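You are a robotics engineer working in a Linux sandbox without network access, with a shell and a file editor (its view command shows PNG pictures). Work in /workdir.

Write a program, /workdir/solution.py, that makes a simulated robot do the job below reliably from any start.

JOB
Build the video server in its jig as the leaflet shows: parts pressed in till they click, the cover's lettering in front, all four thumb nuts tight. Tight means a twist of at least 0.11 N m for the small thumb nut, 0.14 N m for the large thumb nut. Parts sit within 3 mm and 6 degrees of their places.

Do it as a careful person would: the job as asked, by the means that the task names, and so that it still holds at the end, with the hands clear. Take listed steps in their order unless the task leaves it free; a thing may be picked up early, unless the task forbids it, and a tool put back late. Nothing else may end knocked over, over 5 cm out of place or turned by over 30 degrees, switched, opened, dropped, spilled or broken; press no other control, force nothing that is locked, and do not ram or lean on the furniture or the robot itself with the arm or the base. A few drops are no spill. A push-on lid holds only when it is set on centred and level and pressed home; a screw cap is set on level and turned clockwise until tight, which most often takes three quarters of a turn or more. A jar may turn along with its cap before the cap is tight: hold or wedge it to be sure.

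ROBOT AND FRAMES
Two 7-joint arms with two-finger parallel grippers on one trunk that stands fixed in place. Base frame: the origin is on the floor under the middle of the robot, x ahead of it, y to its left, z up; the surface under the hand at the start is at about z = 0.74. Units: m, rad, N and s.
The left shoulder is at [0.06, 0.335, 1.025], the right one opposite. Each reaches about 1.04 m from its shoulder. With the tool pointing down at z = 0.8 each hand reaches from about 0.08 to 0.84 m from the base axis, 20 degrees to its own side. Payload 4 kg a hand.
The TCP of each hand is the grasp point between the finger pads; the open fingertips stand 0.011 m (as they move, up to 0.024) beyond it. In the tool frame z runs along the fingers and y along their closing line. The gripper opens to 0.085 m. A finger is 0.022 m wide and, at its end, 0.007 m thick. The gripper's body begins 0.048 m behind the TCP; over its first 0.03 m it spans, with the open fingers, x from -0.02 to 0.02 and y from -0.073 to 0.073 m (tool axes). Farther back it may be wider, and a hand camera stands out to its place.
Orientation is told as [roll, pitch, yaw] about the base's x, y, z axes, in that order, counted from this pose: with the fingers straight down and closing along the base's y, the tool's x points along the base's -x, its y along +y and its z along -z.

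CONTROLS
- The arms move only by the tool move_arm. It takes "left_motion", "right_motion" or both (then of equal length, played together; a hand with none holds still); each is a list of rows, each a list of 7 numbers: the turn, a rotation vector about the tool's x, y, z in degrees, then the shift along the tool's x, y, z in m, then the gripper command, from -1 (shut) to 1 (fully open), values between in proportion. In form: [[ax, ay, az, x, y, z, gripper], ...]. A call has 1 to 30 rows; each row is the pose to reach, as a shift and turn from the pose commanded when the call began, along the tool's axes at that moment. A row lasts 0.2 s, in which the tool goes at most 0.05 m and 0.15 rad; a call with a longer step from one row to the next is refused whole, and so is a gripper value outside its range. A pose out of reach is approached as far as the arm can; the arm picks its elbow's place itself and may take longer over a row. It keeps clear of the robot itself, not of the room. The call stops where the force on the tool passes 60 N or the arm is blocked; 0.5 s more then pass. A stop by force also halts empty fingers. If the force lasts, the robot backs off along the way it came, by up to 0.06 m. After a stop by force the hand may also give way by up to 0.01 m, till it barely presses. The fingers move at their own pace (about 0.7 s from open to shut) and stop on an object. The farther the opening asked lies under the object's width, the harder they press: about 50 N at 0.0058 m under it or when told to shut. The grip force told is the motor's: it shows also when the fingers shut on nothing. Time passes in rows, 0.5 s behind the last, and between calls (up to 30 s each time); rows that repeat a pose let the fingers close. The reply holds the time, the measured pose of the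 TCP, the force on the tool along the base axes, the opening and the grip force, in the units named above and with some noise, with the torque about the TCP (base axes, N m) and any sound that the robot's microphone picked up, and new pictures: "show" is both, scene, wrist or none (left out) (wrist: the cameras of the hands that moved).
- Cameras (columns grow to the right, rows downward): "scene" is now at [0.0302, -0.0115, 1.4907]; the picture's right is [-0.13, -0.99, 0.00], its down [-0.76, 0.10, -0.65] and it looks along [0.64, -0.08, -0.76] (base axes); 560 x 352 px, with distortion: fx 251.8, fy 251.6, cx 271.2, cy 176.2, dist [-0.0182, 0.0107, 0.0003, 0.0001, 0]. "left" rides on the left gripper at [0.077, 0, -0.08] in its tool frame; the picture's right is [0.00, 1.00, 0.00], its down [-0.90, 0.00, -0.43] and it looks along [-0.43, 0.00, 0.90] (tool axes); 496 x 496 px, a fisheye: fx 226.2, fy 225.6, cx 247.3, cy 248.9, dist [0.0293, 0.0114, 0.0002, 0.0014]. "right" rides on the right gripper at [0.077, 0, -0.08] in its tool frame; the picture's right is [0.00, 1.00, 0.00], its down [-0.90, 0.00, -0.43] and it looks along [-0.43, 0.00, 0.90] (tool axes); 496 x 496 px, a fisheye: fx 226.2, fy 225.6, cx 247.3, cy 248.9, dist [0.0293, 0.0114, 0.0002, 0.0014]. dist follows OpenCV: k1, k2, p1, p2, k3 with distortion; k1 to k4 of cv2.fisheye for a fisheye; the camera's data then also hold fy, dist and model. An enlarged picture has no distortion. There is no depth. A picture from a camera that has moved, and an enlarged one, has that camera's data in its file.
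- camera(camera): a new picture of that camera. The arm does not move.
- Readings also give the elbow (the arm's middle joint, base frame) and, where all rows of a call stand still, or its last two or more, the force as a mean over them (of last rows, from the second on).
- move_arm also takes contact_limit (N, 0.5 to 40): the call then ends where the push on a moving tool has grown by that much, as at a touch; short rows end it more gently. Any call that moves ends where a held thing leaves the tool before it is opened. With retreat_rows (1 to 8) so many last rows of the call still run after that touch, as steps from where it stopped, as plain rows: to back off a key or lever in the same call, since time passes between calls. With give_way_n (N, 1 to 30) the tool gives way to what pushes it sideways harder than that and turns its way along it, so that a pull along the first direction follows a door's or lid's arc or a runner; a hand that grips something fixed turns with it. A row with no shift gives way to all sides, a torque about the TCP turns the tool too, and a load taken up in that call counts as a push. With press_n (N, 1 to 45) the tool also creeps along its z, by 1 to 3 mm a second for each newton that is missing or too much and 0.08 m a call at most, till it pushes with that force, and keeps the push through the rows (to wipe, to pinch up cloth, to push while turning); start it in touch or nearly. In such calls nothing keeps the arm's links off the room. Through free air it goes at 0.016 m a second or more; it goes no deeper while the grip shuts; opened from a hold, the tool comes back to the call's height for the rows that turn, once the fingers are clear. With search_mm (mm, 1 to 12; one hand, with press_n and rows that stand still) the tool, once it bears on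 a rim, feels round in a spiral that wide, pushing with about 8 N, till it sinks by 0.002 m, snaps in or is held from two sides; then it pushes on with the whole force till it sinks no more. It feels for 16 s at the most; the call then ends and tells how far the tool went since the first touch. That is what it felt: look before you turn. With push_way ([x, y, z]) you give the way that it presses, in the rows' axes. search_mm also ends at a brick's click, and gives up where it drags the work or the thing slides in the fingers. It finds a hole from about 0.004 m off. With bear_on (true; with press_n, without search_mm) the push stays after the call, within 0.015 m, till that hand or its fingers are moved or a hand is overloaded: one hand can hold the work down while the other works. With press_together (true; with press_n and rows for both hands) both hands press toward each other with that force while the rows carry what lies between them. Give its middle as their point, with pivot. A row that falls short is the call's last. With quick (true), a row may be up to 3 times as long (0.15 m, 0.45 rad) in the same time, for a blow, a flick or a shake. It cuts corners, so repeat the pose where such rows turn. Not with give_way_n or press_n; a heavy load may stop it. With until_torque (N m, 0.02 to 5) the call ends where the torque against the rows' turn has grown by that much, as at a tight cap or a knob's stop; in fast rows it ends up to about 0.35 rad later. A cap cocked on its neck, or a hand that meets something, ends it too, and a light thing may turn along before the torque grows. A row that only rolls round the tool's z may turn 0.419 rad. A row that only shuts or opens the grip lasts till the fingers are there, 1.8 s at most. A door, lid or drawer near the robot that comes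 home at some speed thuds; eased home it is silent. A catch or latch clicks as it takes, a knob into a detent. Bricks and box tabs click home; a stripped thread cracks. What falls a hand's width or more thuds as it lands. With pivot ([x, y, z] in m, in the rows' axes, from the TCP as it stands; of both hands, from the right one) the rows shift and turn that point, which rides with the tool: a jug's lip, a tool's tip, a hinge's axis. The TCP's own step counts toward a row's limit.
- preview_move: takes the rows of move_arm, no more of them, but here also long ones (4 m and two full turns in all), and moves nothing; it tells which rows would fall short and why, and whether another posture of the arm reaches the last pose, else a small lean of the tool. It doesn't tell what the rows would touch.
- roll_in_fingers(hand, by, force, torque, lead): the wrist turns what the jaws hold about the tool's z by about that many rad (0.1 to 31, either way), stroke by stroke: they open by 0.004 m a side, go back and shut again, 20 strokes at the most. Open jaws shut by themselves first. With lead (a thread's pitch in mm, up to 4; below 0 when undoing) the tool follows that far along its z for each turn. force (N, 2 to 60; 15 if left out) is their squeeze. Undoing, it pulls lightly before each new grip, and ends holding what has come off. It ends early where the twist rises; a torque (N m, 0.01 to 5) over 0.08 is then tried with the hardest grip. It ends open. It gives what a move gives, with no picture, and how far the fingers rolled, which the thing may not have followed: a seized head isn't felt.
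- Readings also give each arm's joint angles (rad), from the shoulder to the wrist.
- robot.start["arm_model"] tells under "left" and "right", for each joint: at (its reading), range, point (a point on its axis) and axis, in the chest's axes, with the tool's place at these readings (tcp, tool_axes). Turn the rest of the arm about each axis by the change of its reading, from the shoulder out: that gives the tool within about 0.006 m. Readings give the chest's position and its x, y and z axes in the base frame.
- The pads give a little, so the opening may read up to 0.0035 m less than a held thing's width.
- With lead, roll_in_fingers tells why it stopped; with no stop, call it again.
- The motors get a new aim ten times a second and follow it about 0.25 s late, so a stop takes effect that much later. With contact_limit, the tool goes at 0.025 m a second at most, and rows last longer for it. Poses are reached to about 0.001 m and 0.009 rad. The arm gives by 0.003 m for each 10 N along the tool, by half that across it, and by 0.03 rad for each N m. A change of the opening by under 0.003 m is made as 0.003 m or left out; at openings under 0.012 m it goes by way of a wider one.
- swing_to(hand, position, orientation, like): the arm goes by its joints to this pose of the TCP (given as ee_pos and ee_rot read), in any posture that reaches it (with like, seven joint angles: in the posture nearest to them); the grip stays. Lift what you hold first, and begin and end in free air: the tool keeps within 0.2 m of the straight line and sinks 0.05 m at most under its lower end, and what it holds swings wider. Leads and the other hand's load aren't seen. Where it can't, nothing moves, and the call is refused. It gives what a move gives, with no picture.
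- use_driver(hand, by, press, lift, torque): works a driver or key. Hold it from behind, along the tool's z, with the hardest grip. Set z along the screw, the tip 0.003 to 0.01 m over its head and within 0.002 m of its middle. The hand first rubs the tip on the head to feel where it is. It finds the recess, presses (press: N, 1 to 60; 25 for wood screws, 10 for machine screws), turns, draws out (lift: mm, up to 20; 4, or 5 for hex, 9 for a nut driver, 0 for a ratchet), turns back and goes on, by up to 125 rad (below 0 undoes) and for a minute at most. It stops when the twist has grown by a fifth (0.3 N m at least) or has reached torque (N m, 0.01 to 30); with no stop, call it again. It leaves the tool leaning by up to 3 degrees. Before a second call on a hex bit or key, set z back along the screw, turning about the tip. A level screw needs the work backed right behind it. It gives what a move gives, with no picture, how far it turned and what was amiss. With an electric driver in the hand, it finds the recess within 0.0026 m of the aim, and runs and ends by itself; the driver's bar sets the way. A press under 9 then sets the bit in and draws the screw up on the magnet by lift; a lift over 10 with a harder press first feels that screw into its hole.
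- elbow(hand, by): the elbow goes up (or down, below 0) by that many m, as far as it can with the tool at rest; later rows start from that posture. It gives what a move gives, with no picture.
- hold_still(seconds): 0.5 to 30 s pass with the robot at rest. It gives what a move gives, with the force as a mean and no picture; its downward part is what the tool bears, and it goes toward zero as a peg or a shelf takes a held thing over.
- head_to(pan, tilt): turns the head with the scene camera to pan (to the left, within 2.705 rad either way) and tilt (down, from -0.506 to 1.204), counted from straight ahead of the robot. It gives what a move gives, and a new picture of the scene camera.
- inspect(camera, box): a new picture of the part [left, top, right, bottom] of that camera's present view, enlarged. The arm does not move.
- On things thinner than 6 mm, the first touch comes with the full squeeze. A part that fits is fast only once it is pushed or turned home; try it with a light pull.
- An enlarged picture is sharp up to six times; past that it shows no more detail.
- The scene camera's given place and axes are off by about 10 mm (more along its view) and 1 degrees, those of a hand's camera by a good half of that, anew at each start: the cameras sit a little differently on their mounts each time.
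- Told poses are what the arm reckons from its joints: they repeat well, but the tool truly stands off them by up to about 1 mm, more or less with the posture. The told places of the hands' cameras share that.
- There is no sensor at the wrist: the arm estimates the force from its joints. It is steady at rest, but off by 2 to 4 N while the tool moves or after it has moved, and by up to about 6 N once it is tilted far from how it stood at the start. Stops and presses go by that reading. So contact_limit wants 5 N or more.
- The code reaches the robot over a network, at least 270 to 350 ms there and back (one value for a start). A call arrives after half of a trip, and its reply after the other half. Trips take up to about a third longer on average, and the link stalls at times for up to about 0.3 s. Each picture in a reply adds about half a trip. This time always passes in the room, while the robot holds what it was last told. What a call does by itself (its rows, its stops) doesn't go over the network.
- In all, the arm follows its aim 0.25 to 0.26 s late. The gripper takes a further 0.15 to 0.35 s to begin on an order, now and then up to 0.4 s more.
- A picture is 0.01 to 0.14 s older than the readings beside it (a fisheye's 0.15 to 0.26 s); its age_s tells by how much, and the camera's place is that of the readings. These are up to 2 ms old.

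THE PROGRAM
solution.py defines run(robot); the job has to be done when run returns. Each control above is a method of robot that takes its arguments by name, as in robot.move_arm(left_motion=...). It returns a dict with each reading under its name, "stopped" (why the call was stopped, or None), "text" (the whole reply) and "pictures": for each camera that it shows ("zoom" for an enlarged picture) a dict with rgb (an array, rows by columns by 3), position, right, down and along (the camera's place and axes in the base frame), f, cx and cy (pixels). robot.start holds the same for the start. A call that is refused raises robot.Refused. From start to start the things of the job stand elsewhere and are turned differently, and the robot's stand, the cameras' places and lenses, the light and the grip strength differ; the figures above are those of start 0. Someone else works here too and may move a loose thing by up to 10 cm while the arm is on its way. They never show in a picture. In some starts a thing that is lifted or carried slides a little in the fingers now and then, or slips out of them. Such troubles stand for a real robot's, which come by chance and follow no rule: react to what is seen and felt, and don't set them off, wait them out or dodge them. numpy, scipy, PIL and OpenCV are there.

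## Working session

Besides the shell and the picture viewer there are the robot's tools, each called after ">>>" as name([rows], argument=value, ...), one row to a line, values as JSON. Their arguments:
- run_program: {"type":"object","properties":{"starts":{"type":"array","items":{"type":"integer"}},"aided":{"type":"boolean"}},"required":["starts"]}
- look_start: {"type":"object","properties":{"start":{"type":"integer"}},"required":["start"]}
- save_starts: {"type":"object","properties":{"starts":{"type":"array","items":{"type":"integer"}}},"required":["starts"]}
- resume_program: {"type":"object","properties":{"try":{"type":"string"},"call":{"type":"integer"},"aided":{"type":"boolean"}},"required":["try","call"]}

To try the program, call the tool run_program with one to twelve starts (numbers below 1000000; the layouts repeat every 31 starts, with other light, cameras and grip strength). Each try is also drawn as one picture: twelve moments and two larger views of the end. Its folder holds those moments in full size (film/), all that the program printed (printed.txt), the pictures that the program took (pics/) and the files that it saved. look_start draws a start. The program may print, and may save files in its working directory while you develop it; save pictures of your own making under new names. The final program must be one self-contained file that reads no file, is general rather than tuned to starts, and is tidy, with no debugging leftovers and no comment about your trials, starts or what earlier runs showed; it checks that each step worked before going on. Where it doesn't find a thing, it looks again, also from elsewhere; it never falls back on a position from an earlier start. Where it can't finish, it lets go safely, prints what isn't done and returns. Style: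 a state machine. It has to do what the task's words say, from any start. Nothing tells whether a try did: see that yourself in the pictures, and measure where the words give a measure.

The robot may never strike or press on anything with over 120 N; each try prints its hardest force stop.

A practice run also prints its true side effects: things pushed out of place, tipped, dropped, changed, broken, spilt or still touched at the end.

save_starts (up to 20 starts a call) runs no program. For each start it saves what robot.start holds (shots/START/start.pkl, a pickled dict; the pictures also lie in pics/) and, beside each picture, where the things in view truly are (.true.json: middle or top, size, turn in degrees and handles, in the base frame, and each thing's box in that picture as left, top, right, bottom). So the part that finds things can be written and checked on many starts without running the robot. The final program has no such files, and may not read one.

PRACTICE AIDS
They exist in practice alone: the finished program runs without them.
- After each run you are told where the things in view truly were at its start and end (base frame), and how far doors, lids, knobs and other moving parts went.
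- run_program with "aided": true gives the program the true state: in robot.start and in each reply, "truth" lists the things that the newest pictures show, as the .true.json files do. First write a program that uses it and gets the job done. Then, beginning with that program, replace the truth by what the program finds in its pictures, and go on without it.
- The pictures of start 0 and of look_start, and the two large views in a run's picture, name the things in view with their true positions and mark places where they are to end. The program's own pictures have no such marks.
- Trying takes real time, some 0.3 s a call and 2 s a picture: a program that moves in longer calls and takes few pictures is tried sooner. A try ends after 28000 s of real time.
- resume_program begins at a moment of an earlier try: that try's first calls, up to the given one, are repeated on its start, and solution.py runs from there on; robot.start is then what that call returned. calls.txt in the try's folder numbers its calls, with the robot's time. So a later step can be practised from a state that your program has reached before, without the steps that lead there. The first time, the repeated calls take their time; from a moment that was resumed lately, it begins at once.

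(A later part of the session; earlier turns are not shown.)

```bash
cd /workdir; cat src/d_parts.py src/a_geom.py
```

```text
# ---------------------------------------------------------------- the kit and the gripper

def spot(x, y, z):
    return pose(np.array([x, y, z]) * MM)


def both(make):
    return make(1) + make(-1)


class Kind:
    """A kind of part, modelled as it stands in the server, with the origin under its middle.

    turns: in how many ways round it fits. grips: boxes with the axis along which the jaws may close on them.
    rests: the part's own directions that may point up when it lies loose.
    holder: for a part too thin to stand upright by itself, the place on the kit board where it can.
    """

    def __init__(self, name, solid, turns=1, grips=(), rests=((0, 0, 1),), holder=None):
        self.name, self.solid, self.turns, self.grips, self.holder = name, solid, turns, grips, holder
        self.rests = np.array(rests, float)
        corners = solid.corners()
        self.middle = (corners.min(0) + corners.max(0)) / 2
        self.size = np.ptp(corners, axis=0)
        self.radius = np.linalg.norm(self.size) / 2

    def alike(self, T):
        """The poses that count the same as T."""
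        return [T @ spin(2 * math.pi * k / self.turns) for k in range(self.turns)]

    def habit(self, T):
        """How much likelier than others this way to lie is: the first of the rests is the usual one."""
        return 0.12 * (abs(T[2, :3] @ self.rests[0]) if self.rests[0, 2] == 0 else max(T[2, 2], 0)) ** 4

    def apart(self, A, B):
        """Distance and angle between two poses of the part."""
        return min((gap(T @ pose(self.middle), B @ pose(self.middle)) for T in self.alike(A)), key=lambda g: g[1])


def grip(axis, *measures):
    return axis, box('plain', *measures)


ON_X, ON_Y, UPRIGHT, UPSIDE_DOWN = (1, 0, 0), (0, 1, 0), (0, 0, 1), (0, 0, -1)
STUDS = ((-32, 70), (32, -6))
POSTS = ((0, 100), (0, -100))
STANDOFFS = ((-42, 25), (-38, -10), (-8, -8), (-4, 35), (8, 76), (38, 80)) + STUDS
CHIPS = ((-44, 48, 6, 8), (-18, 48, 6, 6), (-32, 0, 4, 14), (-8, -31, 14, 6), (26, -24, 8, 8), (26, -6, 6, 10),
         (26, 12, 6, 12), (44, -52, 6, 6))
CORNERS = ((16, 16), (16, -16), (-16, 16), (-16, -16))

CHASSIS = Kind('chassis', join(
    [box('plain', 0, 0, 120, 220, 0, 3.3), frame('steel', 0, 0, 108.6, 208.4, 2.4, 3, 9),
     frame('cream', 0, 0, 123, 223, 4.35, 0, 2.8), box('plain', 0, -35, 60, 2, 3, 9), box('plain', 0, -91, 60, 2, 3, 9)]
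    + [rod('brass', x, y, 9.5, 3, 10) for x, y in STANDOFFS] + [rod('steel', x, y, 5, 10, 21) for x, y in STUDS]
    + [rod('steel', x, y, 7.25, 3, 86.2) + rod('steel', x, y, 5, 86.2, 96.6) for x, y in POSTS]))

BOARD = Kind('main board', join(
    [box('green', 0, 0, 100, 114, 0, 1.6), frame('black', -42, -14, 3.4, 68.7, 2.5, 1.6, 8.1),
     frame('cream', -8, -43, 36.7, 6.6, 2.5, 1.6, 8.2), frame('white', 8, 41, 29, 17, 2.5, 1.6, 6.5),
     frame('black', -4, 0, 41, 41, 2.5, 1.6, 8), box('steel', -4, 0, 27.7, 27.7, 1.6, 3.5),
     box('steel', 42, 18, 15.6, 63.7, 1.6, 15.7)]
    + [rod('brass', x, y - 35, 10, 1.6, 1.65) + rod('hole', x, y - 35, 5.5, 1.6, 1.7) for x, y in STUDS]
    + [box('black', *chip, 1.6, 2.4) for chip in CHIPS]),
    grips=[grip(axis, 42, 18, 16, 64, 1.6, 15.6) for axis in (0, 1)]
    + [grip(axis, -4, 0, 46, 46, 1.6, 8) for axis in (0, 1)])


def thumb_nut(name, paint, width, height):
    """The width is that across the flats of the knurl, on which the jaws bear along a narrow strip."""
    top = height - 0.6
    solid = join([rod(paint, 0, 0, width + 0.95, 2.4, top), rod(paint, 0, 0, width - 0.55, top, height),
                  rod(paint, 0, 0, width - 3, 0, 2.4), rod('hole', 0, 0, 5, -0.05, height + 0.05)])
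    return Kind(name, solid, turns=12, grips=[grip(1, 0, 0, 2, width, 3, top), grip(2, 0, 0, 8, 8, 0, height)],
                rests=[UPRIGHT, UPSIDE_DOWN, ON_X])


SMALL_NUT, LARGE_NUT = thumb_nut('small thumb nut', 'brass', 15, 11), thumb_nut('large thumb nut', 'steel', 18.6, 12)

POWER = Kind('power block', join([box('yellow', 0, 0, 32, 20, 6, 26), box('black', 0, 0, 28, 16, 0, 6),
                                  both(lambda s: box('black', 9 * s, 0, 1.2, 20.1, 6, 26.05))]),
             turns=2, grips=[grip(axis, 0, 0, 32, 20, 6, 26) for axis in (0, 1)],
             rests=[ON_Y, UPRIGHT, ON_X, UPSIDE_DOWN])

CARD = Kind('network card', join([box('blue', 0, 0, 44, 1.7, 8, 40), box('black', 0, 0, 36, 5.8, 0, 8),
                                  box('black', 0, 0, 33.8, 10, 20.1, 36.9)]
                                 + [box('black', x, 0, 6, 3.8, 11, 16) for x in (-12, 0, 12)]),
            turns=2, grips=[grip(1, 0, 0, 34, 10, 20, 37), grip(0, 0, 0, 44, 1.7, 8, 40)], rests=[ON_Y, UPRIGHT])

MEMORY = Kind('memory module', join([box('green', 0, 0, 1.2, 68, 0, 30)]
                                    + [box('black', 0, y, 3.1, 12, 9, 26.5) for y in (-24, -8, 8, 24)]),
              turns=2, grips=[grip(0, 0, 0, 3, 60, 9, 27), grip(1, 0, 0, 1.2, 68, 0, 30)],
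              rests=[UPRIGHT, ON_X], holder=spot(55, 180, 0))

SINK = Kind('heat sink', join([box('steel', 0, 0, 40, 40, 0, 20)]
                              + [box('hole', 0, y, 40.1, 1.6, 3.4, 20.05) for y in np.linspace(-17.6, 17.6, 12)]
                              + [rod('steel', x, y, 3.4, 20, 25) for x, y in CORNERS]),
            turns=2, grips=[grip(axis, 0, 0, 40, 40, 0, 20) for axis in (0, 1)],
            rests=[UPRIGHT, ON_X, ON_Y, UPSIDE_DOWN])

FAN = Kind('cooling fan', join([box('black', 0, 0, 40, 40, 0, 10), rod('hole', 0, 0, 35, 10, 10.05),
                                rod('cream', 0, 0, 12, 10, 10.1)]
                               + [rod('hole', x, y, 4.5, -0.05, 10.05) for x, y in CORNERS]),
           turns=4, grips=[grip(1, 0, 0, 40, 40, 0, 10)], rests=[UPRIGHT, UPSIDE_DOWN, ON_X])

CAGE = Kind('disk cage', join([box('teal', 0, 0, 107, 51.7, 0, 4), box('teal', 0, 0, 107, 14.2, 4, 30),
                               both(lambda s: box('teal', 0, 24.35 * s, 107, 3, 4, 30)),
                               both(lambda s: box('teal', 51.9 * s, 0, 3.2, 51.7, 4, 30))]),
            turns=2, grips=[grip(axis, 0, 0, 107, 52, 0, 30) for axis in (1, 2)],
            rests=[UPRIGHT, ON_Y, ON_X, UPSIDE_DOWN])

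DISK = Kind('small disk', join([box('steel', 0, 0, 100, 15, 0, 70), box('black', 0, 0, 60, 15.1, 66, 70.1),
                                box('label', 0, 0, 76, 15.1, 49, 60.5), box('white', 0, 0, 76, 15.1, 14, 49)]),
            turns=2, grips=[grip(1, 0, 0, 100, 15, 0, 70), grip(2, 0, 0, 100, 15, 0, 70)],
            rests=[UPRIGHT, ON_Y, ON_X])

COVER = Kind('server cover', join(
    [box('black', 0, 0, 120, 220, 0, 86), box('black', 0, 0, 14.5, 82, 103, 112.5),
     both(lambda s: box('black', 0, 33 * s, 10, 8, 86, 103) + rod('hole', 0, 100 * s, 6.6, 86, 86.05))]
    + [box('hole', x, y, 26, 2.2, 86, 86.05) for x in (-31, 31) for y in range(11, 66, 6)]),
    grips=[grip(0, 0, 0, 14, 80, 103, 113)])

MAT = box('mat', 75, 0, 310, 740, -8, 0)
TABLE = box('table', 75, 0, 1200, 2000, -50, -8)
LEAFLET = box('print', 0, 0, 10, 520, 0, 335).at(spot(245, 0, -10) @ spin(0.62, ON_Y))
HOLDERS = join([frame('cream', 55, 180, 5, 71, 2.4, 0, 9), frame('cream', 43.5, 260, 37.3, 6.6, 3, 0, 7)]
               + [frame('cream', 155, y, 103.4, 18.6, 2.4, 0, 7) for y in (-260, -320)]
               + [box('cream', 150, y, 80, 6, 0, 10) for y in (5, 55)])
FIXTURES = join([TABLE, MAT, LEAFLET, HOLDERS])


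def link(start, end, thickness, width):
    """A bar of the gripper's linkage, between two points (y, z) of the tool's frame."""
    (y0, z0), (y1, z1) = start, end
    length = math.hypot(y1 - y0, z1 - z0)
    bar = box('hand', 0, 0, width, thickness, -0.4 * thickness, length + 0.4 * thickness)
    return bar.at(spot(0, y0, z0) @ spin(math.atan2(y0 - y1, z1 - z0), ON_X))


def tip_depth(opening):
    """How far the fingertips stand beyond the TCP."""
    return 11 * MM + 0.93 * (math.sqrt(57.15 ** 2 - (opening / MM / 2 - 4.7) ** 2) - 42.86) * MM


GRIPPER_BODY = join([box('hand', 0, 0, 40, 50, -62, -48), box('hand', 0, 0, 42, 84, -90, -62),
                     rod('hand', 0, 0, 78, -125, -88), box('hand', -43, 0, 26, 40, -125, -78),
                     box('hand', 85, 0, 40, 44, -125, -88), box('hand', 62, 0, 50, 92, -180, -122),
                     rod('hand', 0, 0, 96, -340, -125)])


@functools.lru_cache(maxsize=256)
def gripper(opening):
    """The hand in the tool's frame."""
    side, tip = opening / MM / 2, tip_depth(opening) / MM
    pivot, joint = (side + 8.5, tip - 43), (side + 25.5, tip - 49.5)
    crank = np.interp(side, [0, 22, 42.5], [57, 63, 63.5]), np.interp(side, [0, 22, 42.5], [-63, -74, -86])
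    finger = join([box('hand', 0, side + 3.5, 22, 7, tip - 37.5, tip),
                   box('hand', 0, side + 10, 14, 7, tip - 45, tip - 6.5), link(pivot, joint, 13, 27),
                   link((13.2, -77), pivot, 12.5, 37), link(joint, crank, 13, 27), link((31, -83), crank, 14, 12)])
    return join([finger, finger.at(spin(math.pi)), GRIPPER_BODY])
"""Builds the video server in its jig, in the order of the leaflet.

Every part is a small solid model. The hand cameras are first tuned on the chassis. They then find each part by its
colours, and measure it by fitting the model's edges to enlarged pictures. Grasps are chosen by reach and clearance;
a part that lies the wrong way up is set down and taken anew on its way. A state machine takes each part through
locate, grip, align, insert, press or screw, and check, and measures afresh wherever a check fails.
"""
import functools
import math

import cv2
import numpy as np
from scipy.optimize import least_squares
from scipy.spatial.transform import Rotation

MM = 0.001
UP = np.array([0.0, 0.0, 1.0])
TOOL_DOWN = np.diag([-1.0, 1.0, -1.0])


# ---------------------------------------------------------------- poses

def unit(v):
    v = np.asarray(v, float)
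    return v / (np.linalg.norm(v, axis=-1, keepdims=True) + 1e-20)


def turn(vector):
    return Rotation.from_rotvec(vector).as_matrix()


def turn_of(matrix):
    return Rotation.from_matrix(matrix[:3, :3]).as_rotvec()


def pose(position=(0, 0, 0), rotation=None):
    T = np.eye(4)
    T[:3, 3] = position
    if rotation is not None:
        T[:3, :3] = rotation
    return T


def spin(angle, axis=UP):
    return pose(rotation=turn(np.asarray(axis, float) * angle))


def inverse(T):
    return np.linalg.inv(T)


def apply(T, points):
    return np.asarray(points, float) @ T[:3, :3].T + T[:3, 3]


def shifted(T, shift):
    """The pose moved along the base's axes."""
    return pose(T[:3, 3] + shift, T[:3, :3])


def nudged(T, step):
    """The pose shifted by step[:3] and turned about its own origin by step[3:], in base axes."""
    return pose(T[:3, 3] + step[:3], turn(step[3:]) @ T[:3, :3])


def offset(T, reference):
    """The step that nudged() needs to bring reference to T."""
    return np.r_[T[:3, 3] - reference[:3, 3], turn_of(T[:3, :3] @ reference[:3, :3].T)]


def gap(A, B):
    """Distance and angle between two poses."""
    step = offset(A, B)
    return np.linalg.norm(step[:3]), np.linalg.norm(step[3:])


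def wrap(angle):
    return (angle + math.pi) % (2 * math.pi) - math.pi


def swing_between(a, b):
    """Rotation vector of the shortest turn from direction a to direction b."""
    axis = np.cross(a, b)
    return unit(axis + [1e-9, 0, 0]) * math.atan2(np.linalg.norm(axis), np.dot(a, b))


def tool_rotation(yaw, lean=(0, 0, 0)):
    return turn(lean) @ turn(UP * yaw) @ TOOL_DOWN


def yaw_and_lean(T):
    lean = swing_between(-UP, T[:3, 2])
    flat = turn(-lean) @ T[:3, :3] @ TOOL_DOWN
    return math.atan2(flat[1, 0], flat[0, 0]), lean
```

```bash
cd /workdir; cat dev/lib.py dev/hook.py dev/build.py dev/lr; ls runs | tail -20; ls runs/042_start71 runs/042_start71/pics | head -80
```

```text
import pickle,glob,sys,os,time
_ns=globals()
for _f in sorted(glob.glob('/workdir/src/*.py')): exec(compile(open(_f).read(),_f,'exec'),_ns)
np.set_printoptions(precision=4,suppress=True,linewidth=200)
def load(path):
    out=[]
    for o in pickle.load(open(path,'rb')):
        v=View(o,o['tool']@o['mount'],o['tool'],gripper(o['opening']).at(o['tool'])); v.o=o; v.name=o['name']; v.side=o['hand']; v.opening=o['opening']; v.mount=o['mount']; out.append(v)
    return out
def tile(ims,cols,path,size=None):
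    ims=[cv2.resize(i,(size,size*i.shape[0]//i.shape[1]),interpolation=cv2.INTER_AREA if size<i.shape[1] else cv2.INTER_CUBIC) if size else i for i in ims]
    h=max(i.shape[0] for i in ims); w=max(i.shape[1] for i in ims); rows=(len(ims)+cols-1)//cols
    M=np.zeros((rows*h,cols*w,3),np.uint8)
    for k,i in enumerate(ims): M[k//cols*h:k//cols*h+i.shape[0],k%cols*w:k%cols*w+i.shape[1]]=i
    cv2.imwrite(path,M[...,::-1])
def ortho(v,T,ax,off,x0,x1,y0,y1,res=0.00033,grid=0.01,gam=0.7):
    xs=np.arange(x0,x1,res); ys=np.arange(y0,y1,res); X,Y=np.meshgrid(xs,ys)
    P=np.zeros(X.shape+(3,)); P[...,ax[0]]=X; P[...,ax[1]]=Y; P[...,3-ax[0]-ax[1]]=off
    uv=v.project(apply(T,P)).astype(np.float32)
    im=cv2.remap(v.rgb,uv[...,0],uv[...,1],cv2.INTER_CUBIC)
    im=(255*(im/255.)**gam).astype(np.uint8)
    for x in np.arange(np.ceil(x0/grid)*grid,x1-res,grid):
        u=int(round((x-x0)/res)); im[::6,u]=(255,0,0); cv2.putText(im,f'{x*1000:.0f}',(u+2,12),0,0.35,(255,0,0),1)
    for y in np.arange(np.ceil(y0/grid)*grid,y1-res,grid):
        u=int(round((y-y0)/res)); im[u,::6]=(255,0,0); cv2.putText(im,f'{y*1000:.0f}',(2,u-2),0,0.35,(255,0,0),1)
    return im
def overlay(v,items,others=None,k=1.5,gam=0.7,spacing=5):
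    im=cv2.resize((255*(v.rgb/255.)**gam).astype(np.uint8),None,fx=k,fy=k,interpolation=cv2.INTER_CUBIC)
    for j,(s,T) in enumerate(items):
        oth=[b.at(U) for i,(b,U) in enumerate(items) if i!=j]+([others] if others is not None else [])
        o=Outline(v,s,T,join(oth) if oth else None,spacing)
        for p in o.pixels:
            q=np.round(((p+0.5)*k-0.5)*16).astype(int); cv2.circle(im,(int(q[0]),int(q[1])),12,(255,0,0) if j%2==0 else (255,0,255),-1,cv2.LINE_AA,4)
    return im
def geofit(views,build,par,T0,free,cal=None,reach=0.003,others=None,sig=1.0,pose_spread=(.01,.01,.01,.05,.05,.1),jit=0.0003,calfree=False,verbose=True):
    """fit geometry parameters (dict, mm), the pose and per-view jitter"""
    par=dict(par); n=len(views); names=list(free)
    D=np.eye(4) if cal is None else cal
    sp=np.r_[pose_spread,[0.01]*6 if calfree else [1e-7]*6,[jit]*(3*n)]
    def mk(i): 
        v=views[i]
        return lambda x:(shifted(v.tool@v.mount@nudged(D,x[6:12]),x[12+3*i:15+3*i]),nudged(T0,x[:6]))
    pl=[mk(i) for i in range(n)]
    x,sc=adjust([(v,build(**par),others,p) for v,p in zip(views,pl)],sp,reach)
    p0=dict(par)
    seen=lambda p,x:(lambda c,T:inverse(c)@T)(*p(x))
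    for width in [1.2,0.8,0.8,0.6,0.5,0.4,0.4] if names else []:
        S=build(**par); dS=[build(**{**par,k:par[k]+0.01}) for k in names]
        O=[]
        for v,p in zip(views,pl):
            v.pose,T=p(x); scale=v.f/np.linalg.norm(T[:3,3]-v.pose[:3,3])
            o=Outline(v,S,T,others,4); o.search(seen(p,x),max(4,1.3*width*MM*scale)); 
            loc=np.einsum('ni,nij->nj',o.points-S.centre[o.owners],S.axes[o.owners])/S.half[o.owners]
            o.dp=np.stack([(d.centre[o.owners]+np.einsum('nij,nj->ni',d.axes[o.owners],loc*d.half[o.owners])-o.points)/0.01 for d in dS],2)
            O.append((o,p,max(0.9,0.5*width*MM*scale)))
        for it in range(4):
            g=np.array([par[k]-p0[k] for k in names])
            A=np.diag(1/np.r_[sp,[sig]*len(names)]**2); b=-A@np.r_[x,g]
            for o,p,spread in O:
                now=seen(p,x); ap,tr,_=o.misfit(now,spread)
                ch=np.stack([offset(seen(p,x+st),now) for st in np.eye(len(x))*1e-6],1)/1e-6
                sl=o.slopes(now); J=np.c_[sl@ch,np.einsum('ni,nik->nk',sl[:,:3]@now[:3,:3],o.dp)]
                A+=J.T@(J*tr[:,None]); b+=J.T@(tr*ap)
            d=np.linalg.solve(A,b); x=x+d[:len(x)]
            for k,e in zip(names,d[len(x):]): par[k]+=e
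            for o,p,_ in O: o.points=o.points+o.dp@d[len(x):]
        sc=np.concatenate([o.misfit(seen(p,x),1.3*s)[2] for o,p,s in O]).mean()
    for v,p in zip(views,pl): v.pose=p(x)[0]
    T=nudged(T0,x[:6])
    if verbose:
        print('score',round(sc,3),'pos',T[:3,3],'rot',np.degrees(turn_of(T)),'jit',np.round(np.abs(x[12:]).max()*1000,2))
        print({k:round(float(par[k]),2) for k in names})
    return par,T,nudged(D,x[6:12]),x
def load10(s):
    cal=pickle.load(open('/workdir/dev/cal10.pkl','rb')); V=load(f'/workdir/runs/010_start{s}/survey.pkl')
    for v in V: v.pose=v.told=v.tool@cal[s,v.side][0]
    C=cal[s,'right'][1]
    for h in ('left','right'):
        cast=np.median([colour_cast(v,paints_seen(v,(FIXTURES+CHASSIS.solid).at(C)+v.hand),'mat') for v in V if v.side==h and v.name=='cal'],0)
        for v in V:
            if v.side==h: v.cast=cast
    return V,C
def note(*a): pass
def loadrun(name):
    D=pickle.load(open(f'/workdir/runs/{name}/dev.pkl','rb')); V=[]
    for o in D['views']:
        v=View(dict(o,rgb=cv2.imdecode(o['jpg'],1)),o['told'],o['tool'],gripper(o['opening']).at(o['tool']),o['cast']); v.o=o; v.call=o['call']; v.state=o['state']; V.append(v)
    return V,D
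def jobat(D,snap):
    class R: start=D['start']
    J=Job(R); ns={}; src=open('/workdir/dev/hook.py').read(); exec(src[src.index('def restore'):src.index('def run(robot)')],_ns); restore(J,snap); return J


# ======== development harness
import pickle, traceback, base64, zlib, time as _time
np.set_printoptions(precision=2, suppress=True, linewidth=250)
class Dev:
    job=None; log=None; calls=0; truth={}; views=[]; states={}; t=0
KINDS={k.name:k for ks in PLAINEST_FIRST for k in ks}
def L(*a):
    Dev.log.write(f'[{Dev.calls} {Dev.t:.0f}s] '+' '.join(str(x) for x in a)+'\n'); Dev.log.flush()
def mmdeg(o): return np.r_[o[:3]*1000,np.degrees(o[3:])]
def terr(part,T):
    c=apply(T,part.kind.middle); ts=[t for t in Dev.truth.get(part.kind.name,[])]
    if not ts: return ''
    t=min(ts,key=lambda t:np.linalg.norm(c-t['centre']))
    return f"err {(c-t['centre'])*1000} tilt {np.degrees(np.arccos(np.clip(T[2,2],-1,1))):.0f}/{t['tilt']}"
def note(what,*a):
    J=Dev.job
    if what=='recognise':
        part,found=a; L('#',what,part.kind.name,' '.join(f'{m:.2f}/{s:.2f}' for m,s,_ in found[:3]),terr(part,found[0][2]) if found else '')
    elif what=='plan':
        part,m=a
        L('# plan',part.kind.name,*((m.hand.name,'tool',m.pick[:3,3]*1000,'z',m.pick[:3,2],'y',m.pick[:3,1],'w',round(m.width*1000,1),'aside' if m.target.aside else '',(inverse(J.kit)@m.target.pose)[:3,3]*1000,'tilts',[round(float(np.degrees(np.arccos(-(T@m.pick)[2,2].clip(-1,1))))) for T in (part.pose,m.target.pose)]) if m else ('NONE',)))
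    elif what in('pregrasp','check'):
        part,share,T,v=a; L('#',what,part.kind.name,round(share,2),mmdeg(offset(T,part.pose)),terr(part,T))
    elif what=='in hand':
        part,share,T,exp=a; o=offset(T,exp); R=J.hand.pose[:3,:3]; L('# in hand',part.kind.name,round(share,2),mmdeg(np.r_[o[:3]@R,o[3:]@R]),terr(part,T))
    elif what=='server':
        L('# server',round(a[0],2),mmdeg(offset(a[1],J.kit)))
    elif what=='pressed':
        h=a[0]; L('# pressed',a[1],mmdeg(a[2]),'F',h.force,'w',h.opening)
    elif what in('down','searched','rolled'):
        L('#',what,a[0].kind.name,mmdeg(a[1]),'F',J.hand.force,'w',J.hand.opening)
    elif what=='closing':
        if Dev.truth:
            J.robot.camera(camera=J.hand.name)
            t=min(Dev.truth.get(J.part.kind.name,[dict(centre=np.zeros(3),yaw=0)]),key=lambda t:np.linalg.norm(t['centre']-J.part.centre()))
            L('# closing',t['centre'],t['yaw'],J.hand.opening)
    elif what=='turned':
        if PEEK and Dev.calls%3==0: J.robot.camera(camera=J.hand.name)
        t=min(Dev.truth.get(J.part.kind.name,[dict(centre=np.zeros(3),yaw=0)]),key=lambda t:np.linalg.norm(t['centre']-J.part.centre()))
        if PEEK or np.abs(a[0]).max()>1.2: L('# turned',*a,t['centre'],t['yaw'])
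    else:
        L('#',what,*[x.kind.name if isinstance(x,Part) else (np.r_[x[:3,3]*1000,np.degrees(turn_of(x))] if isinstance(x,np.ndarray) and x.shape==(4,4) else round(x,4) if isinstance(x,float) else x) for x in a])
class Spy:
    def __init__(self,robot): self._r=robot; self.start=robot.start; self.Refused=robot.Refused
    def __getattr__(self,name):
        f=getattr(self._r,name)
        def call(**k):
            r=f(**k); Dev.calls+=1; Dev.t=r.get('time_s',Dev.t)
            if Dev.t>LIMIT: raise SystemError('time limit')
            if r.get('truth'):
                by={}
                for t in r['truth']: by.setdefault(t['name'],[]).append(t)
                Dev.truth.update(by)
            opts={a:(np.round(b,2).tolist() if isinstance(b,list) else b) for a,b in k.items() if not a.endswith('_motion') and a not in('box','camera')}
            extra={a:b for a,b in r.items() if a not in self.start and a not in('pictures','truth') and not any(w in a for w in ('mean force','joints allow','times; it','taken','stopped in row','head'))}
            if r.get('stopped') or extra or name=='roll_in_fingers': L('   ',name,opts,(r.get('stopped') or '').replace('the force on the tool changed by as much as was asked','CONTACT').split('; the commanded')[0],extra or '')
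            return r
        return call
_look=Hand.look
def look(self,points,border=0.1):
    v=_look(self,points,border); J=Dev.job
    Dev.views.append(dict(call=Dev.calls,state=Dev.state,hand=self.name,jpg=cv2.imencode('.jpg',v.rgb,[cv2.IMWRITE_JPEG_QUALITY,96,cv2.IMWRITE_JPEG_SAMPLING_FACTOR,cv2.IMWRITE_JPEG_SAMPLING_FACTOR_444])[1],f=v.f,cx=v.centre[0],cy=v.centre[1],tool=v.tool,told=v.told,opening=self.opening,cast=self.cast,snap=snapshot(J),truth=dict(Dev.truth)))
    return v
Hand.look=look
_follow=Hand.follow
def follow(self,path,**k):
    ok=_follow(self,path,**k)
    if not ok and not self.reply['stopped']: L('    short',self.name,mmdeg(offset(self.pose,path[-1])),self.reading('joint angles'),'margin',round(float(self.kinematics.margin(np.array(path)).min()),2))
    return ok
Hand.follow=follow
def snapshot(J):
    m=J.move
    return dict(job={k:v for k,v in J.__dict__.items() if k not in('robot','hands','hand','parts','grasps','part','move','trouble')},hand=J.hands.index(J.hand),part=J.parts.index(J.part) if J.part else None,
        parts=[{k:v for k,v in p.__dict__.items() if k in('pose','seated','fast','worked','setbacks','last_place','vain_presses','drops','failures_')} for p in J.parts],
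        hands=[{k:v for k,v in h.__dict__.items() if k in('bias','cast','told_mount','mount','asked','posture')} for h in J.hands],loaded=[h.load is not None for h in J.hands],
        move=m and dict({k:v for k,v in m.__dict__.items() if k not in('hand','target')},hand=J.hands.index(m.hand),target=dict(m.target.__dict__)))
def restore(J,s):
    J.__dict__.update(s['job']); J.part=None if s['part'] is None else J.parts[s['part']]; J.hand=J.hands[s.get('hand',1)]
    for p,d in zip(J.parts,s['parts']): p.__dict__.update(d)
    if s['move']:
        J.move=Move.__new__(Move); J.move.__dict__.update(s['move']); J.move.hand=J.hands[s['move']['hand']]; J.move.target=Target(None,0); J.move.target.__dict__.update(s['move']['target'])
    for h,d,l in zip(J.hands,s['hands'],s['loaded']): h.__dict__.update(d); h.load=J.part.kind.solid.at(J.move.in_hand) if l and 'hand' in s else None
def run(robot):
    Dev.log=open('log.txt','w'); spy=Spy(robot); t0=_time.process_time(); first=robot.start
    if RESUME:
        R=pickle.loads(zlib.decompress(base64.b64decode(RESUME))); spy.start=R['start']; Dev.calls=R['call']
    else: R=None
    for t in first.get('truth',[]): Dev.truth.setdefault(t['name'],[]).append(t)
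    base={k:v for k,v in spy.start.items() if k not in('pictures','truth')}
    base['pictures']={k:dict(v,rgb=np.zeros((v['rgb'].shape[0],1),np.uint8)) for k,v in spy.start['pictures'].items()}
    J=Dev.job=Job(spy); state=J.set_up
    if R:
        restore(J,R['snap']); state=getattr(J,R['state']); r=robot.hold_still(seconds=0.5); Dev.calls+=1
        for h in J.hands: h.reply=r; h.aim=h.pose
    try:
        while state:
            Dev.state=state.__name__; Dev.states[Dev.calls,Dev.state]=pickle.loads(pickle.dumps(snapshot(J)))
            if STOP and STOP(J,Dev.state): break
            L('==',Dev.state,J.part.kind.name if J.part else '')
            try: state=state()
            except (Trouble,robot.Refused) as t:
                L('!! TROUBLE',t); state=J.after(t,state)
    except Exception:
        L(traceback.format_exc()); print(traceback.format_exc()[-600:])
    print('seated',sum(p.seated for p in J.parts),'calls',Dev.calls,'pics',len(Dev.views),'cpu',round(_time.process_time()-t0))
    pickle.dump(dict(views=Dev.views,states=Dev.states,start=base),open('dev.pkl','wb'))
_send=Hand.send
def send(self,poses,*a,**k):
    _send(self,poses,*a,**k); o=mmdeg(offset(self.pose,poses[-1]))
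    if TRACE or (np.linalg.norm(o[:3])>2.2 and not self.reply['stopped'] and 'press_n' not in k): L('    off',self.name,len(poses),o,'F',self.force,'w',self.opening,self.reading('grasp_force'))
Hand.send=send
TRACE=False; PEEK=False
"""build.py [--stop expr] [--resume run call state] [--extra file]"""
import sys,glob,pickle,base64,zlib
a=sys.argv[1:]; src=''.join(open(f).read() for f in sorted(glob.glob('/workdir/src/*.py')))
tail='\nRESUME=None\nSTOP=None\nLIMIT=%s\n'%(a[a.index('--limit')+1] if '--limit' in a else 2500)
if '--stop' in a: tail+='STOP=lambda J,s: '+a[a.index('--stop')+1]+'\n'
if '--resume' in a:
    i=a.index('--resume'); D=pickle.load(open(f'/workdir/runs/{a[i+1]}/dev.pkl','rb')); call=int(a[i+2])
    key=[k for k in D['states'] if k[0]==call and k[1]==a[i+3]][0]
    tail+='RESUME=%r\n'%base64.b64encode(zlib.compress(pickle.dumps(dict(start=D['start'],call=call,state=key[1],snap=D['states'][key]))))
if '--extra' in a: tail+=open(a[a.index('--extra')+1]).read()
open('/workdir/solution.py','w').write(src+open('/workdir/dev/hook.py').read()+tail)
#!/bin/bash
# lr run fromcall tocall [grep]
awk -v a=$2 -v b=$3 '/^\[/{c=substr($1,2)+0; if(c>=a&&c<=b)print}' /workdir/runs/$1/log.txt | grep -v '# cost\|== \|# find' | grep -E "${4:-.}" | cut -c1-${W:-190} | head -${N:-40}
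040_start0
040_start13
040_start14
040_start16
040_start2
040_start8
041_start63
041_start64
041_start65
041_start66
041_start67
041_start69
041_start71
041_start72
041_start73
041_start74
041_start77
041_start81
042_start71
043_start71
runs/042_start71:
calls.txt
dev.pkl
film
film.png
log.txt
pics
printed.txt
solution.py

runs/042_start71/pics:
441_zoom.json
441_zoom.png
445_zoom.json
445_zoom.png
451_zoom.json
451_zoom.png
459_zoom.json
459_zoom.png
462_zoom.json
462_zoom.png
465_zoom.json
465_zoom.png
472_zoom.json
472_zoom.png
479_zoom.json
479_zoom.png
486_zoom.json
486_zoom.png
489_zoom.json
489_zoom.png
492_zoom.json
492_zoom.png
495_zoom.json
495_zoom.png
499_zoom.json
499_zoom.png
502_zoom.json
502_zoom.png
506_zoom.json
506_zoom.png
509_zoom.json
509_zoom.png
512_zoom.json
512_zoom.png
515_zoom.json
515_zoom.png
520_zoom.json
520_zoom.png
523_zoom.json
523_zoom.png
527_zoom.json
527_zoom.png
533_zoom.json
533_zoom.png
543_zoom.json
543_zoom.png
550_zoom.json
550_zoom.png
553_zoom.json
553_zoom.png
556_zoom.json
556_zoom.png
559_zoom.json
559_zoom.png
563_zoom.json
563_zoom.png
566_zoom.json
566_zoom.png
569_zoom.json
569_zoom.png
572_zoom.json
572_zoom.png
576_zoom.json
576_zoom.png
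580_zoom.json
580_zoom.png
584_zoom.json
584_zoom.png
587_zoom.json
```

```bash
cd /workdir; cat src/e_fit.py; cat dev/final.py; cat dev/sub.py
```

```text
# ---------------------------------------------------------------- fitting models to pictures

COLOURS = dict(mat=(124, 142, 155), table=(185, 173, 149), green=(55, 120, 70), black=(50, 48, 48), hole=(12, 12, 12),
               cream=(190, 180, 160), white=(215, 210, 205), brass=(200, 160, 60), yellow=(225, 175, 50),
               blue=(55, 80, 150), teal=(45, 105, 105), steel=(150, 147, 140), label=(50, 100, 85))
TINT_FIRST = np.eye(3) - 0.75 / 3


def expected_step(a, b):
    """Which way the colour changes from paint a to paint b; zero where gloss leaves that open."""
    if a == b or a not in COLOURS or b not in COLOURS:
        return np.zeros(3)
    if 'steel' in (a, b) and not {a, b} & {'hole', 'brass', 'green', 'teal', 'label'}:
        return np.zeros(3)
    return unit(np.subtract(COLOURS[b], COLOURS[a]) @ TINT_FIRST)


def sample(image, pixels):
    flat = pixels.reshape(len(pixels), -1, 2).astype(np.float32)
    values = cv2.remap(image, flat[..., 0], flat[..., 1], cv2.INTER_LINEAR, borderMode=cv2.BORDER_REPLICATE)
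    return values.reshape(pixels.shape[:-1] + image.shape[2:])


class Outline:
    """The edges of a model that a view shows, and the steps of colour found across them."""

    def __init__(self, view, solid, T, others=None, spacing=6.0):
        self.view, eye = view, view.pose[:3, 3]
        placed = solid.at(T)
        pixel = np.linalg.norm(placed.centre.mean(0) - eye) / view.f
        points, ways, owners = placed.edges(eye, spacing * pixel)
        pixels = view.project(points)
        along = view.project(points + ways * MM) - pixels
        keep = view.holds(pixels, 4) & (np.linalg.norm(along, axis=1) > 0.25 * MM / pixel)
        points, ways, owners, pixels = points[keep], ways[keep], owners[keep], pixels[keep]
        across = unit(along[keep])[:, ::-1] * [1, -1]
        scene = placed if others is None else placed + others
        rays = view.rays(np.concatenate([pixels - 0.5 * across, pixels + 0.5 * across]))
        depth, piece, normal = (a.reshape(2, len(points), *a.shape[1:]) for a in scene.cast(eye, rays))
        paint = np.where(piece < 0, 'none', scene.paint[piece])
        ahead = np.linalg.norm(points - eye, axis=1) - depth
        own = ((piece == owners) & (np.abs(ahead) < 6 * pixel)).any(0) & (ahead < 6 * pixel).all(0)
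        differs = (paint[0] != paint[1]) | ((normal[0] * normal[1]).sum(1) < 0.8) | (ahead.min(0) < -3 * MM)
        keep = own & differs & (paint != 'hand').all(0) & (placed.paint[owners] != 'plain')
        home = inverse(T)
        self.points, self.ways = apply(home, points[keep]), ways[keep] @ home[:3, :3].T
        self.pixels, self.across = pixels[keep], across[keep]
        pairs, which = np.unique(paint[:, keep].T, axis=0, return_inverse=True)
        self.expected = np.array([expected_step(a, b) for a, b in pairs]).reshape(-1, 3)[which.ravel()]

    def __len__(self):
        return len(self.points)

    def search(self, seen, reach):
        """Looks for steps of colour up to reach pixels to each side, the model standing at seen before the camera."""
        self.pixels = self.locate(seen)
        along = unit(self.locate(seen, self.ways * MM) - self.pixels)
        self.across = along[:, ::-1] * [1, -1]
        stride = max(1.0, reach / 12)
        steps = np.arange(-math.ceil(reach / stride) - 2, math.ceil(reach / stride) + 3) * stride
        grid = (self.pixels[:, None, None] + steps[:, None, None] * self.across[:, None, None]
                + np.array([-2, 0, 2])[:, None] * along[:, None, None])
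        colours = sample(self.view.smooth(0.8 * stride), grid).mean(2)
        change = colours[:, 2:] - colours[:, :-2]
        slope = np.linalg.norm(change, axis=2)
        before, middle, after = slope[:, :-2], slope[:, 1:-1], slope[:, 2:]
        contrast = middle / (colours[:, 2:-2].mean(2) + 25)
        weight = np.where((middle >= before) & (middle > after), contrast ** 2 / (contrast ** 2 + 0.1 ** 2), 0)
        weight *= np.clip(1 + 2.5 * (unit(change[:, 1:-1] @ TINT_FIRST) * self.expected[:, None]).sum(2), 0.05, 1)
        place = steps[2:-2] + 0.5 * stride * (before - after) / np.minimum(before - 2 * middle + after, -1e-6)
        best = np.argsort(-weight, axis=1)[:, :5]
        self.found = np.clip(np.take_along_axis(place, best, 1), -2 * reach, 2 * reach)
        self.weight = np.take_along_axis(weight, best, 1) * self.view.holds(self.pixels)[:, None]

    def locate(self, seen, shift=0.0):
        local = apply(seen, self.points + shift)
        return self.view.centre + self.view.f * local[:, :2] / np.maximum(local[:, 2:], 1e-3)

    def misfit(self, seen, spread):
        """For each point: how far the picture's edge lies off, and how much that counts."""
        apart = self.found - ((self.locate(seen) - self.pixels) * self.across).sum(1)[:, None]
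        share = self.weight * np.exp(-0.5 * (apart / spread) ** 2)
        total = share.sum(1) + 1e-9
        return (share * apart).sum(1) / total, total / (total + 0.25), share.max(1)

    def slopes(self, seen):
        """How the points move across their edges as the model is nudged in the camera's axes."""
        local = apply(seen, self.points)
        depth = np.maximum(local[:, 2:], 1e-3)
        push = self.view.f / depth * np.c_[self.across, -(self.across * local[:, :2] / depth).sum(1)]
        return np.c_[push, np.cross(local - seen[:3, 3], push)]


def adjust(terms, spreads, reach):
    """Least squares on edges. A term is (view, solid, others, place): place(x) gives the poses of camera and
    model for the unknowns x, which start at 0 and have these spreads. Returns x and the share of edges met."""
    spreads = np.asarray(spreads, float)
    x = np.zeros(len(spreads))

    def seen(place, x):
        camera, T = place(x)
        return inverse(camera) @ T

    widths = [reach / 2.2 ** k for k in range(6) if reach / 2.2 ** k > 0.7 * MM] + [0.5 * MM]
    for width in widths:
        outlines = []
        for view, solid, others, place in terms:
            view.pose, T = place(x)
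            scale = view.f / np.linalg.norm(T[:3, 3] - view.pose[:3, 3])
            outline = Outline(view, solid, T, others, 6.0 if width < MM else 10.0)
            if len(outline) >= 8:
                outline.search(seen(place, x), max(4.0, 1.3 * width * scale))
                outlines.append((outline, place, max(1.0, 0.5 * width * scale)))
        if not outlines:
            return x, 0.0
        for shrink in (1.0, 1.0, 0.8, 0.8, 0.6, 0.6):
            matrix, vector = np.diag(1 / spreads ** 2), -x / spreads ** 2
            for outline, place, spread in outlines:
                now = seen(place, x)
                apart, trust, _ = outline.misfit(now, max(0.9, spread * shrink))
                chain = np.stack([offset(seen(place, x + step), now) for step in np.eye(len(x)) * 1e-6], 1) / 1e-6
                slopes = outline.slopes(now) @ chain
                trust = trust * min(1.0, 100 / len(outline)) / spread ** 2
                matrix += slopes.T @ (slopes * trust[:, None])
                vector += slopes.T @ (trust * apart)
            x = x + np.linalg.solve(matrix, vector)
    for view, _, _, place in terms:
        view.pose = place(x)[0]
    met = [outline.misfit(seen(place, x), 1.3 * spread)[2] for outline, place, spread in outlines]
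    return x, float(np.concatenate(met).mean())

"""final.py [out]: the program without the development notes; lists unused names"""
import glob,re,ast,sys
src=''.join(open(f).read() for f in sorted(glob.glob('/workdir/src/*.py')))
src=''.join(l for l in src.splitlines(True) if not re.match(r'\s*note\(',l)).rstrip('\n')+'\n'
src=re.sub(r'\n{4,}','\n\n\n',src)
assert 'note(' not in src
tree=ast.parse(src)
loads={n.id for n in ast.walk(tree) if isinstance(n,ast.Name) and isinstance(n.ctx,ast.Load)}|{n.attr for n in ast.walk(tree) if isinstance(n,ast.Attribute) and isinstance(n.ctx,ast.Load)}
for n in ast.walk(tree):
    if isinstance(n,(ast.FunctionDef,ast.ClassDef)) and n.name not in loads and not n.name.startswith('__'): print('unused def',n.name)
    if isinstance(n,ast.Attribute) and isinstance(n.ctx,ast.Store) and n.attr not in loads: print('unused attr',n.attr,n.lineno)
    if isinstance(n,ast.FunctionDef):
        L={m.id for m in ast.walk(n) if isinstance(m,ast.Name) and isinstance(m.ctx,ast.Load)}
        for m in ast.walk(n):
            if isinstance(m,ast.Name) and isinstance(m.ctx,ast.Store) and m.id not in L and m.id!='_': print('unused local',n.name,m.id)
        for a in n.args.args:
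            if a.arg not in L and a.arg!='self': print('unused arg',n.name,a.arg)
for n in tree.body:
    if isinstance(n,ast.Assign):
        for m in ast.walk(n):
            if isinstance(m,ast.Name) and isinstance(m.ctx,ast.Store) and m.id not in loads: print('unused global',m.id)
for i,l in enumerate(src.split('\n')):
    if len(l)>120 or l!=l.rstrip(): print('line',i+1,len(l))
for m in re.finditer(r'\n{4,}|[^\n]\n\n(?:# ---)',src): print('blank lines',src[:m.end()].count('\n'),repr(src[m.end()-6:m.end()+30]))
open(sys.argv[1] if len(sys.argv)>1 else '/workdir/solution.py','w').write(src); print(src.count('\n'),'lines')
def _path(f):
    return '/workdir/'+(f if '/' in f else f'src/{f}.py')
def sub(f,a,b,n=1):
    f=_path(f); s=open(f).read(); assert a in s,(f,a); open(f,'w').write(s.replace(a,b) if n==0 else s.replace(a,b,n))
def between(f,a,b,new):
    """replace from the start of a up to (not including) b; b=None: to the end"""
    f=_path(f); s=open(f).read(); i=s.index(a); j=len(s) if b is None else s.index(b,i+1); open(f,'w').write(s[:i]+new+s[j:])
```

```bash
cd /workdir; N=60 dev/lr 042_start71 390 520; grep -n "IN_JIG\|^HELD\|^def fit\|^def snap" -A1 src/f_find.py | head -40
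```

```text
[391 0s] # plan memory module left tool [17.4   0.   19.66] z [-0.97  0.   -0.26] y [ 0. -1. -0.] w 68.0 aside [-37.6  187.07   1.51] tilts [15, 15]
[394 1082s] # pregrasp memory module 0.67 [-0.04  0.1  -0.06 -0.03 -0.09 -0.6 ] err [-0.81  1.17 -0.28] tilt 90/90
[396 1087s]     off left 1 [ 0.6  -1.2   1.9  -0.33 -0.23 -0.03] F [ 0.94 -0.05  3.42] w 0.068 43.5
[396 1087s] # gripped memory module 0.068 0.068 43.5
[400 1092s] # in hand memory module 0.61 [ 0.29  0.06  0.02 -0.17  0.57  0.19] err [-0.49  0.96 -0.66] tilt 90/90
[402 1097s]     move_arm {'contact_limit': 7} stopped in row 8 (left hand): CONTACT 
[402 1097s] # down memory module [ 0.55 -0.14 -0.48 -0.1   0.19 -0.01] F [0.3 0.7 0.7] w 0.068
[410 1114s] # recognise memory module 1.04/0.76 1.04/0.76 0.84/0.65 err [-0.71  0.59 -0.43] tilt 89/90
[410 1114s] # plan memory module left tool [17.3  0.  24.4] z [-0.61  0.   -0.79] y [ 0. -1. -0.] w 68.0 aside [ 55. 180.   0.] tilts [52, 38]
[413 1151s] # pregrasp memory module 0.65 [-0.19 -0.07 -0.15  0.15 -0.04 -0.17] err [-0.86  0.5  -0.54] tilt 89/90
[415 1156s] # gripped memory module 0.068 0.068 43.3
[419 1163s] # in hand memory module 0.68 [-0.23 -0.1  -0.12  0.09 -0.12 -0.16] err [ 0.19  1.38 -0.45] tilt 0/1
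[421 1167s]     move_arm {'contact_limit': 7} stopped in row 5 (left hand): CONTACT 
[422 1168s]     move_arm {'contact_limit': 7} stopped in row 3 (left hand): CONTACT 
[422 1168s] # down memory module [-0.06 -0.63  9.44  0.19 -0.6  -0.07] F [-2.7 -0.1  0.1] w 0.068
[422 1168s] !! TROUBLE something lies where the memory module was to be set down
[426 1178s] # in hand memory module 0.67 [ 0.08  0.02 -0.01  0.07 -0.11 -0.08] err [-0.93  1.01 -1.19] tilt 89/91
[428 1182s]     move_arm {'contact_limit': 7} stopped in row 8 (left hand): CONTACT 
[428 1182s] # down memory module [-0.69 -0.54  0.16 -0.04  0.23 -0.27] F [0.2 1.7 0.9] w 0.068
[455 1221s] # recognise server cover 0.84/0.78 0.83/0.78 0.54/0.47 err [-0.14  1.98 -1.4 ] tilt 0/0
[455 1221s] # recognise disk cage 0.99/0.74 0.99/0.75 0.85/0.85 err [-0.47  1.78 -1.27] tilt 0/0
[455 1221s] # recognise small disk 0.75/0.61 0.74/0.61 0.25/0.48 err [-0.42  1.4  -0.44] tilt 0/0
[461 1253s] # recognise small disk 0.98/0.80 0.98/0.80 err [-0.21  1.34 -0.72] tilt 0/0
[461 1253s] # recognise small disk 1.12/0.77 1.11/0.76 0.31/0.31 err [-0.13  1.69 -0.5 ] tilt 0/0
[461 1253s] # recognise cooling fan 1.15/0.77 1.11/0.78 1.01/0.77 err [ 0.3   1.58 -0.67] tilt 14/14
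[461 1253s] # recognise heat sink 1.11/0.81 1.08/0.81 0.94/0.77 err [-1.27  1.84 -0.15] tilt 0/0
[461 1253s] # recognise large thumb nut 1.16/0.86 1.16/0.86 1.05/0.69 err [-0.36  1.36 -0.96] tilt 0/0
[461 1253s] # recognise large thumb nut 1.17/0.85 1.17/0.84 1.01/0.64 err [-0.43  1.57 -0.97] tilt 0/0
[468 1302s] # recognise memory module 0.98/0.67 0.98/0.67 0.98/0.67 err [-0.49  0.81 -0.12] tilt 89/90
[468 1302s] # plan memory module left tool [18.37  0.   29.09] z [-0.79  0.   -0.61] y [0. 1. 0.] w 68.0 aside [ 55. 180.   0.] tilts [37, 53]
[472 1342s] # pregrasp memory module 0.87 [-0.2   0.02  0.05 -0.49  0.36 -0.05] err [-0.68  0.82 -0.24] tilt 90/90
[474 1347s] # gripped memory module 0.068 0.068 43.9
[478 1354s] # slid 0.7199 0.7238 [  0.33  -0.1    0.83  -1.73 -31.25   0.13]
[478 1354s] # in hand memory module 0.72 [ 0.37  0.1   0.18 -0.07  1.5  -0.09] err [-0.88  1.26 -0.24] tilt 1/0
[482 1360s]     move_arm {'contact_limit': 7} stopped in row 5 (left hand): CONTACT 
[483 1361s]     move_arm {'contact_limit': 7} stopped in row 3 (left hand): CONTACT 
[483 1361s] # down memory module [-0.25 -0.41 10.31  0.15  0.13  0.16] F [-1.   0.7  0.5] w 0.068
[483 1361s] !! TROUBLE something lies where the memory module was to be set down
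[487 1371s] # in hand memory module 0.75 [-0.14 -0.04 -0.15 -0.   -0.51 -0.04] err [-0.83  1.23 -0.42] tilt 90/92
[489 1375s]     move_arm {'contact_limit': 7} stopped in row 8 (left hand): CONTACT 
[489 1375s] # down memory module [ 0.24  0.6   0.34  0.02 -0.01  0.11] F [0.5 1.3 1.7] w 0.068
[516 1417s] # recognise server cover 0.71/0.70 0.71/0.70 0.41/0.30 err [ 0.56  2.5  -1.42] tilt 0/0
170:def snap(evidences, solid, T, span, swing, step=2 * MM, tilt=0.0):
171-    """Slides and turns the solid till its edges meet the most edges of the pictures: over its level, or with
--
200:HELD = (0.001, 0.0004, 0.0005, 0.004, 0.01, 0.004)
201-SLID = (0.003, 0.0004, 0.003, 0.004, 0.1, 0.004)
--
203:IN_JIG = (0.001, 0.001, 1e-5, 1e-4, 1e-4, 0.005)
204-
--
206:def fit(views, solid, T, others, reach, spreads, pivot=None):
207-    """How large a share of the solid's edges the views show, and its pose near T at which they do.
```

```bash
cd /workdir; sed -n 1,80p src/f_find.py
```

```text
# ---------------------------------------------------------------- finding models by their colours

# For each paint, ranges of tone: mean and spread of log brightness, of red against blue, and of green.
TONES = dict(
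    mat=[(5.02, -0.21, 0.02, 0.21, 0.05, 0.02), (4.6, -0.15, 0.02, 0.3, 0.07, 0.025)],
    table=[(5.19, 0.19, 0.03, 0.21, 0.05, 0.02), (4.8, 0.24, 0.04, 0.3, 0.07, 0.025)],
    green=[(4.72, -0.06, 0.30, 0.30, 0.07, 0.11), (4.43, -0.17, 0.56, 0.25, 0.08, 0.09),
           (4.1, -0.18, 0.36, 0.25, 0.08, 0.09)],
    black=[(3.7, -0.02, 0.01, 0.45, 0.12, 0.04), (4.45, 0.03, 0.0, 0.3, 0.06, 0.025)],
    hole=[(4.2, 0.01, 0.0, 0.8, 0.10, 0.03)],
    cream=[(5.09, 0.10, 0.02, 0.35, 0.06, 0.02)],
    white=[(5.2, 0.05, 0.03, 0.5, 0.07, 0.04)],
    brass=[(5.63, 0.03, 0.03, 0.2, 0.11, 0.04), (5.46, 0.55, 0.19, 0.19, 0.22, 0.05),
           (4.7, 0.85, 0.17, 0.48, 0.18, 0.04)],
    yellow=[(4.68, 1.0, 0.23, 0.37, 0.17, 0.06), (5.14, 0.79, 0.18, 0.2, 0.14, 0.04)],
    blue=[(4.65, -0.52, -0.09, 0.3, 0.14, 0.025), (5.06, -0.27, -0.05, 0.16, 0.06, 0.02)],
    teal=[(4.4, -0.3, 0.11, 0.4, 0.11, 0.04), (4.06, -0.49, 0.19, 0.38, 0.08, 0.05)],
    label=[(4.1, -0.19, 0.19, 0.35, 0.08, 0.06)],
    steel=[(4.62, 0.0, 0.02, 0.35, 0.13, 0.025), (5.42, 0.01, 0.0, 0.31, 0.06, 0.02)])
PAINTS = list(TONES)
MARGIN = 200


def tone(rgb):
    red, green, blue = np.moveaxis(rgb, -1, 0)
    light = (red + green + blue) / 3 + 15
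    return np.stack([np.log(light), (red - blue) / light, (green - (red + blue) / 2) / light], -1)


def likelihood(tones, paint):
    """Log likelihood of these tones for a paint, against tones of any sort."""
    ranges = [-0.5 * np.square((tones - t[:3]) / t[3:]).sum(-1) - np.log(np.prod(t[3:]) / 0.03)
              for t in np.float32(TONES[paint])]
    return np.max(ranges, 0)


def pixel_grid(low, high, count):
    us, vs = (np.linspace(a, b, 2 * count + 1)[1::2] for a, b in zip(low, high))
    return np.stack(np.meshgrid(us, vs), -1).reshape(-1, 2)


def paints_seen(view, solid, count=62):
    """The paint that the solid shows at each cell of a coarse grid over the view."""
    piece = solid.cast(view.pose[:3, 3], view.rays(pixel_grid((0, 0), view.size, count)))[1]
    return np.where(piece < 0, 'none', solid.paint[piece]).reshape(count, count)


def colour_cast(view, seen, ground):
    """The factors that give the mat or the table its usual colour, in a view that shows mostly it there."""
    coarse = cv2.resize(view.rgb, seen.shape, interpolation=cv2.INTER_AREA)
    return np.array(COLOURS[ground]) / (np.median(coarse[seen == ground], 0) + 1)


def balanced(view, seen):
    """The picture at half size, in a light that gives mat and table their usual colours. Glare stays white."""
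    coarse = cv2.resize(view.rgb, seen.shape, interpolation=cv2.INTER_AREA) * view.cast + 1
    ratios = []
    for ground in ('mat', 'table'):
        usual = np.array(COLOURS[ground], float)
        alike = (np.abs(tone(coarse) - tone(usual))[..., 1:] < (0.14, 0.06)).all(-1)
        ratios += list(usual / coarse[alike & (seen == ground)])
    gain = view.cast * (np.median(ratios, 0) if len(ratios) > 60 else 1.0)
    image = cv2.resize(view.rgb, None, fx=0.5, fy=0.5, interpolation=cv2.INTER_AREA)
    return np.float32(np.minimum(image * gain, 255 * gain.min()))


class Evidence:
    """For each paint, how much better it explains each pixel of a view than the known things do."""

    def __init__(self, view, known):
        self.view, self.known, self._edges = view, known, {}
        seen = paints_seen(view, known)
        tones = tone(balanced(view, seen))
        maps = np.stack([likelihood(tones, paint) for paint in PAINTS])

        def region(paint):
            wide = cv2.dilate(np.uint8(seen == paint), np.ones((3, 3), np.uint8))
            return cv2.resize(wide, tones.shape[1::-1], interpolation=cv2.INTER_NEAREST) > 0
```

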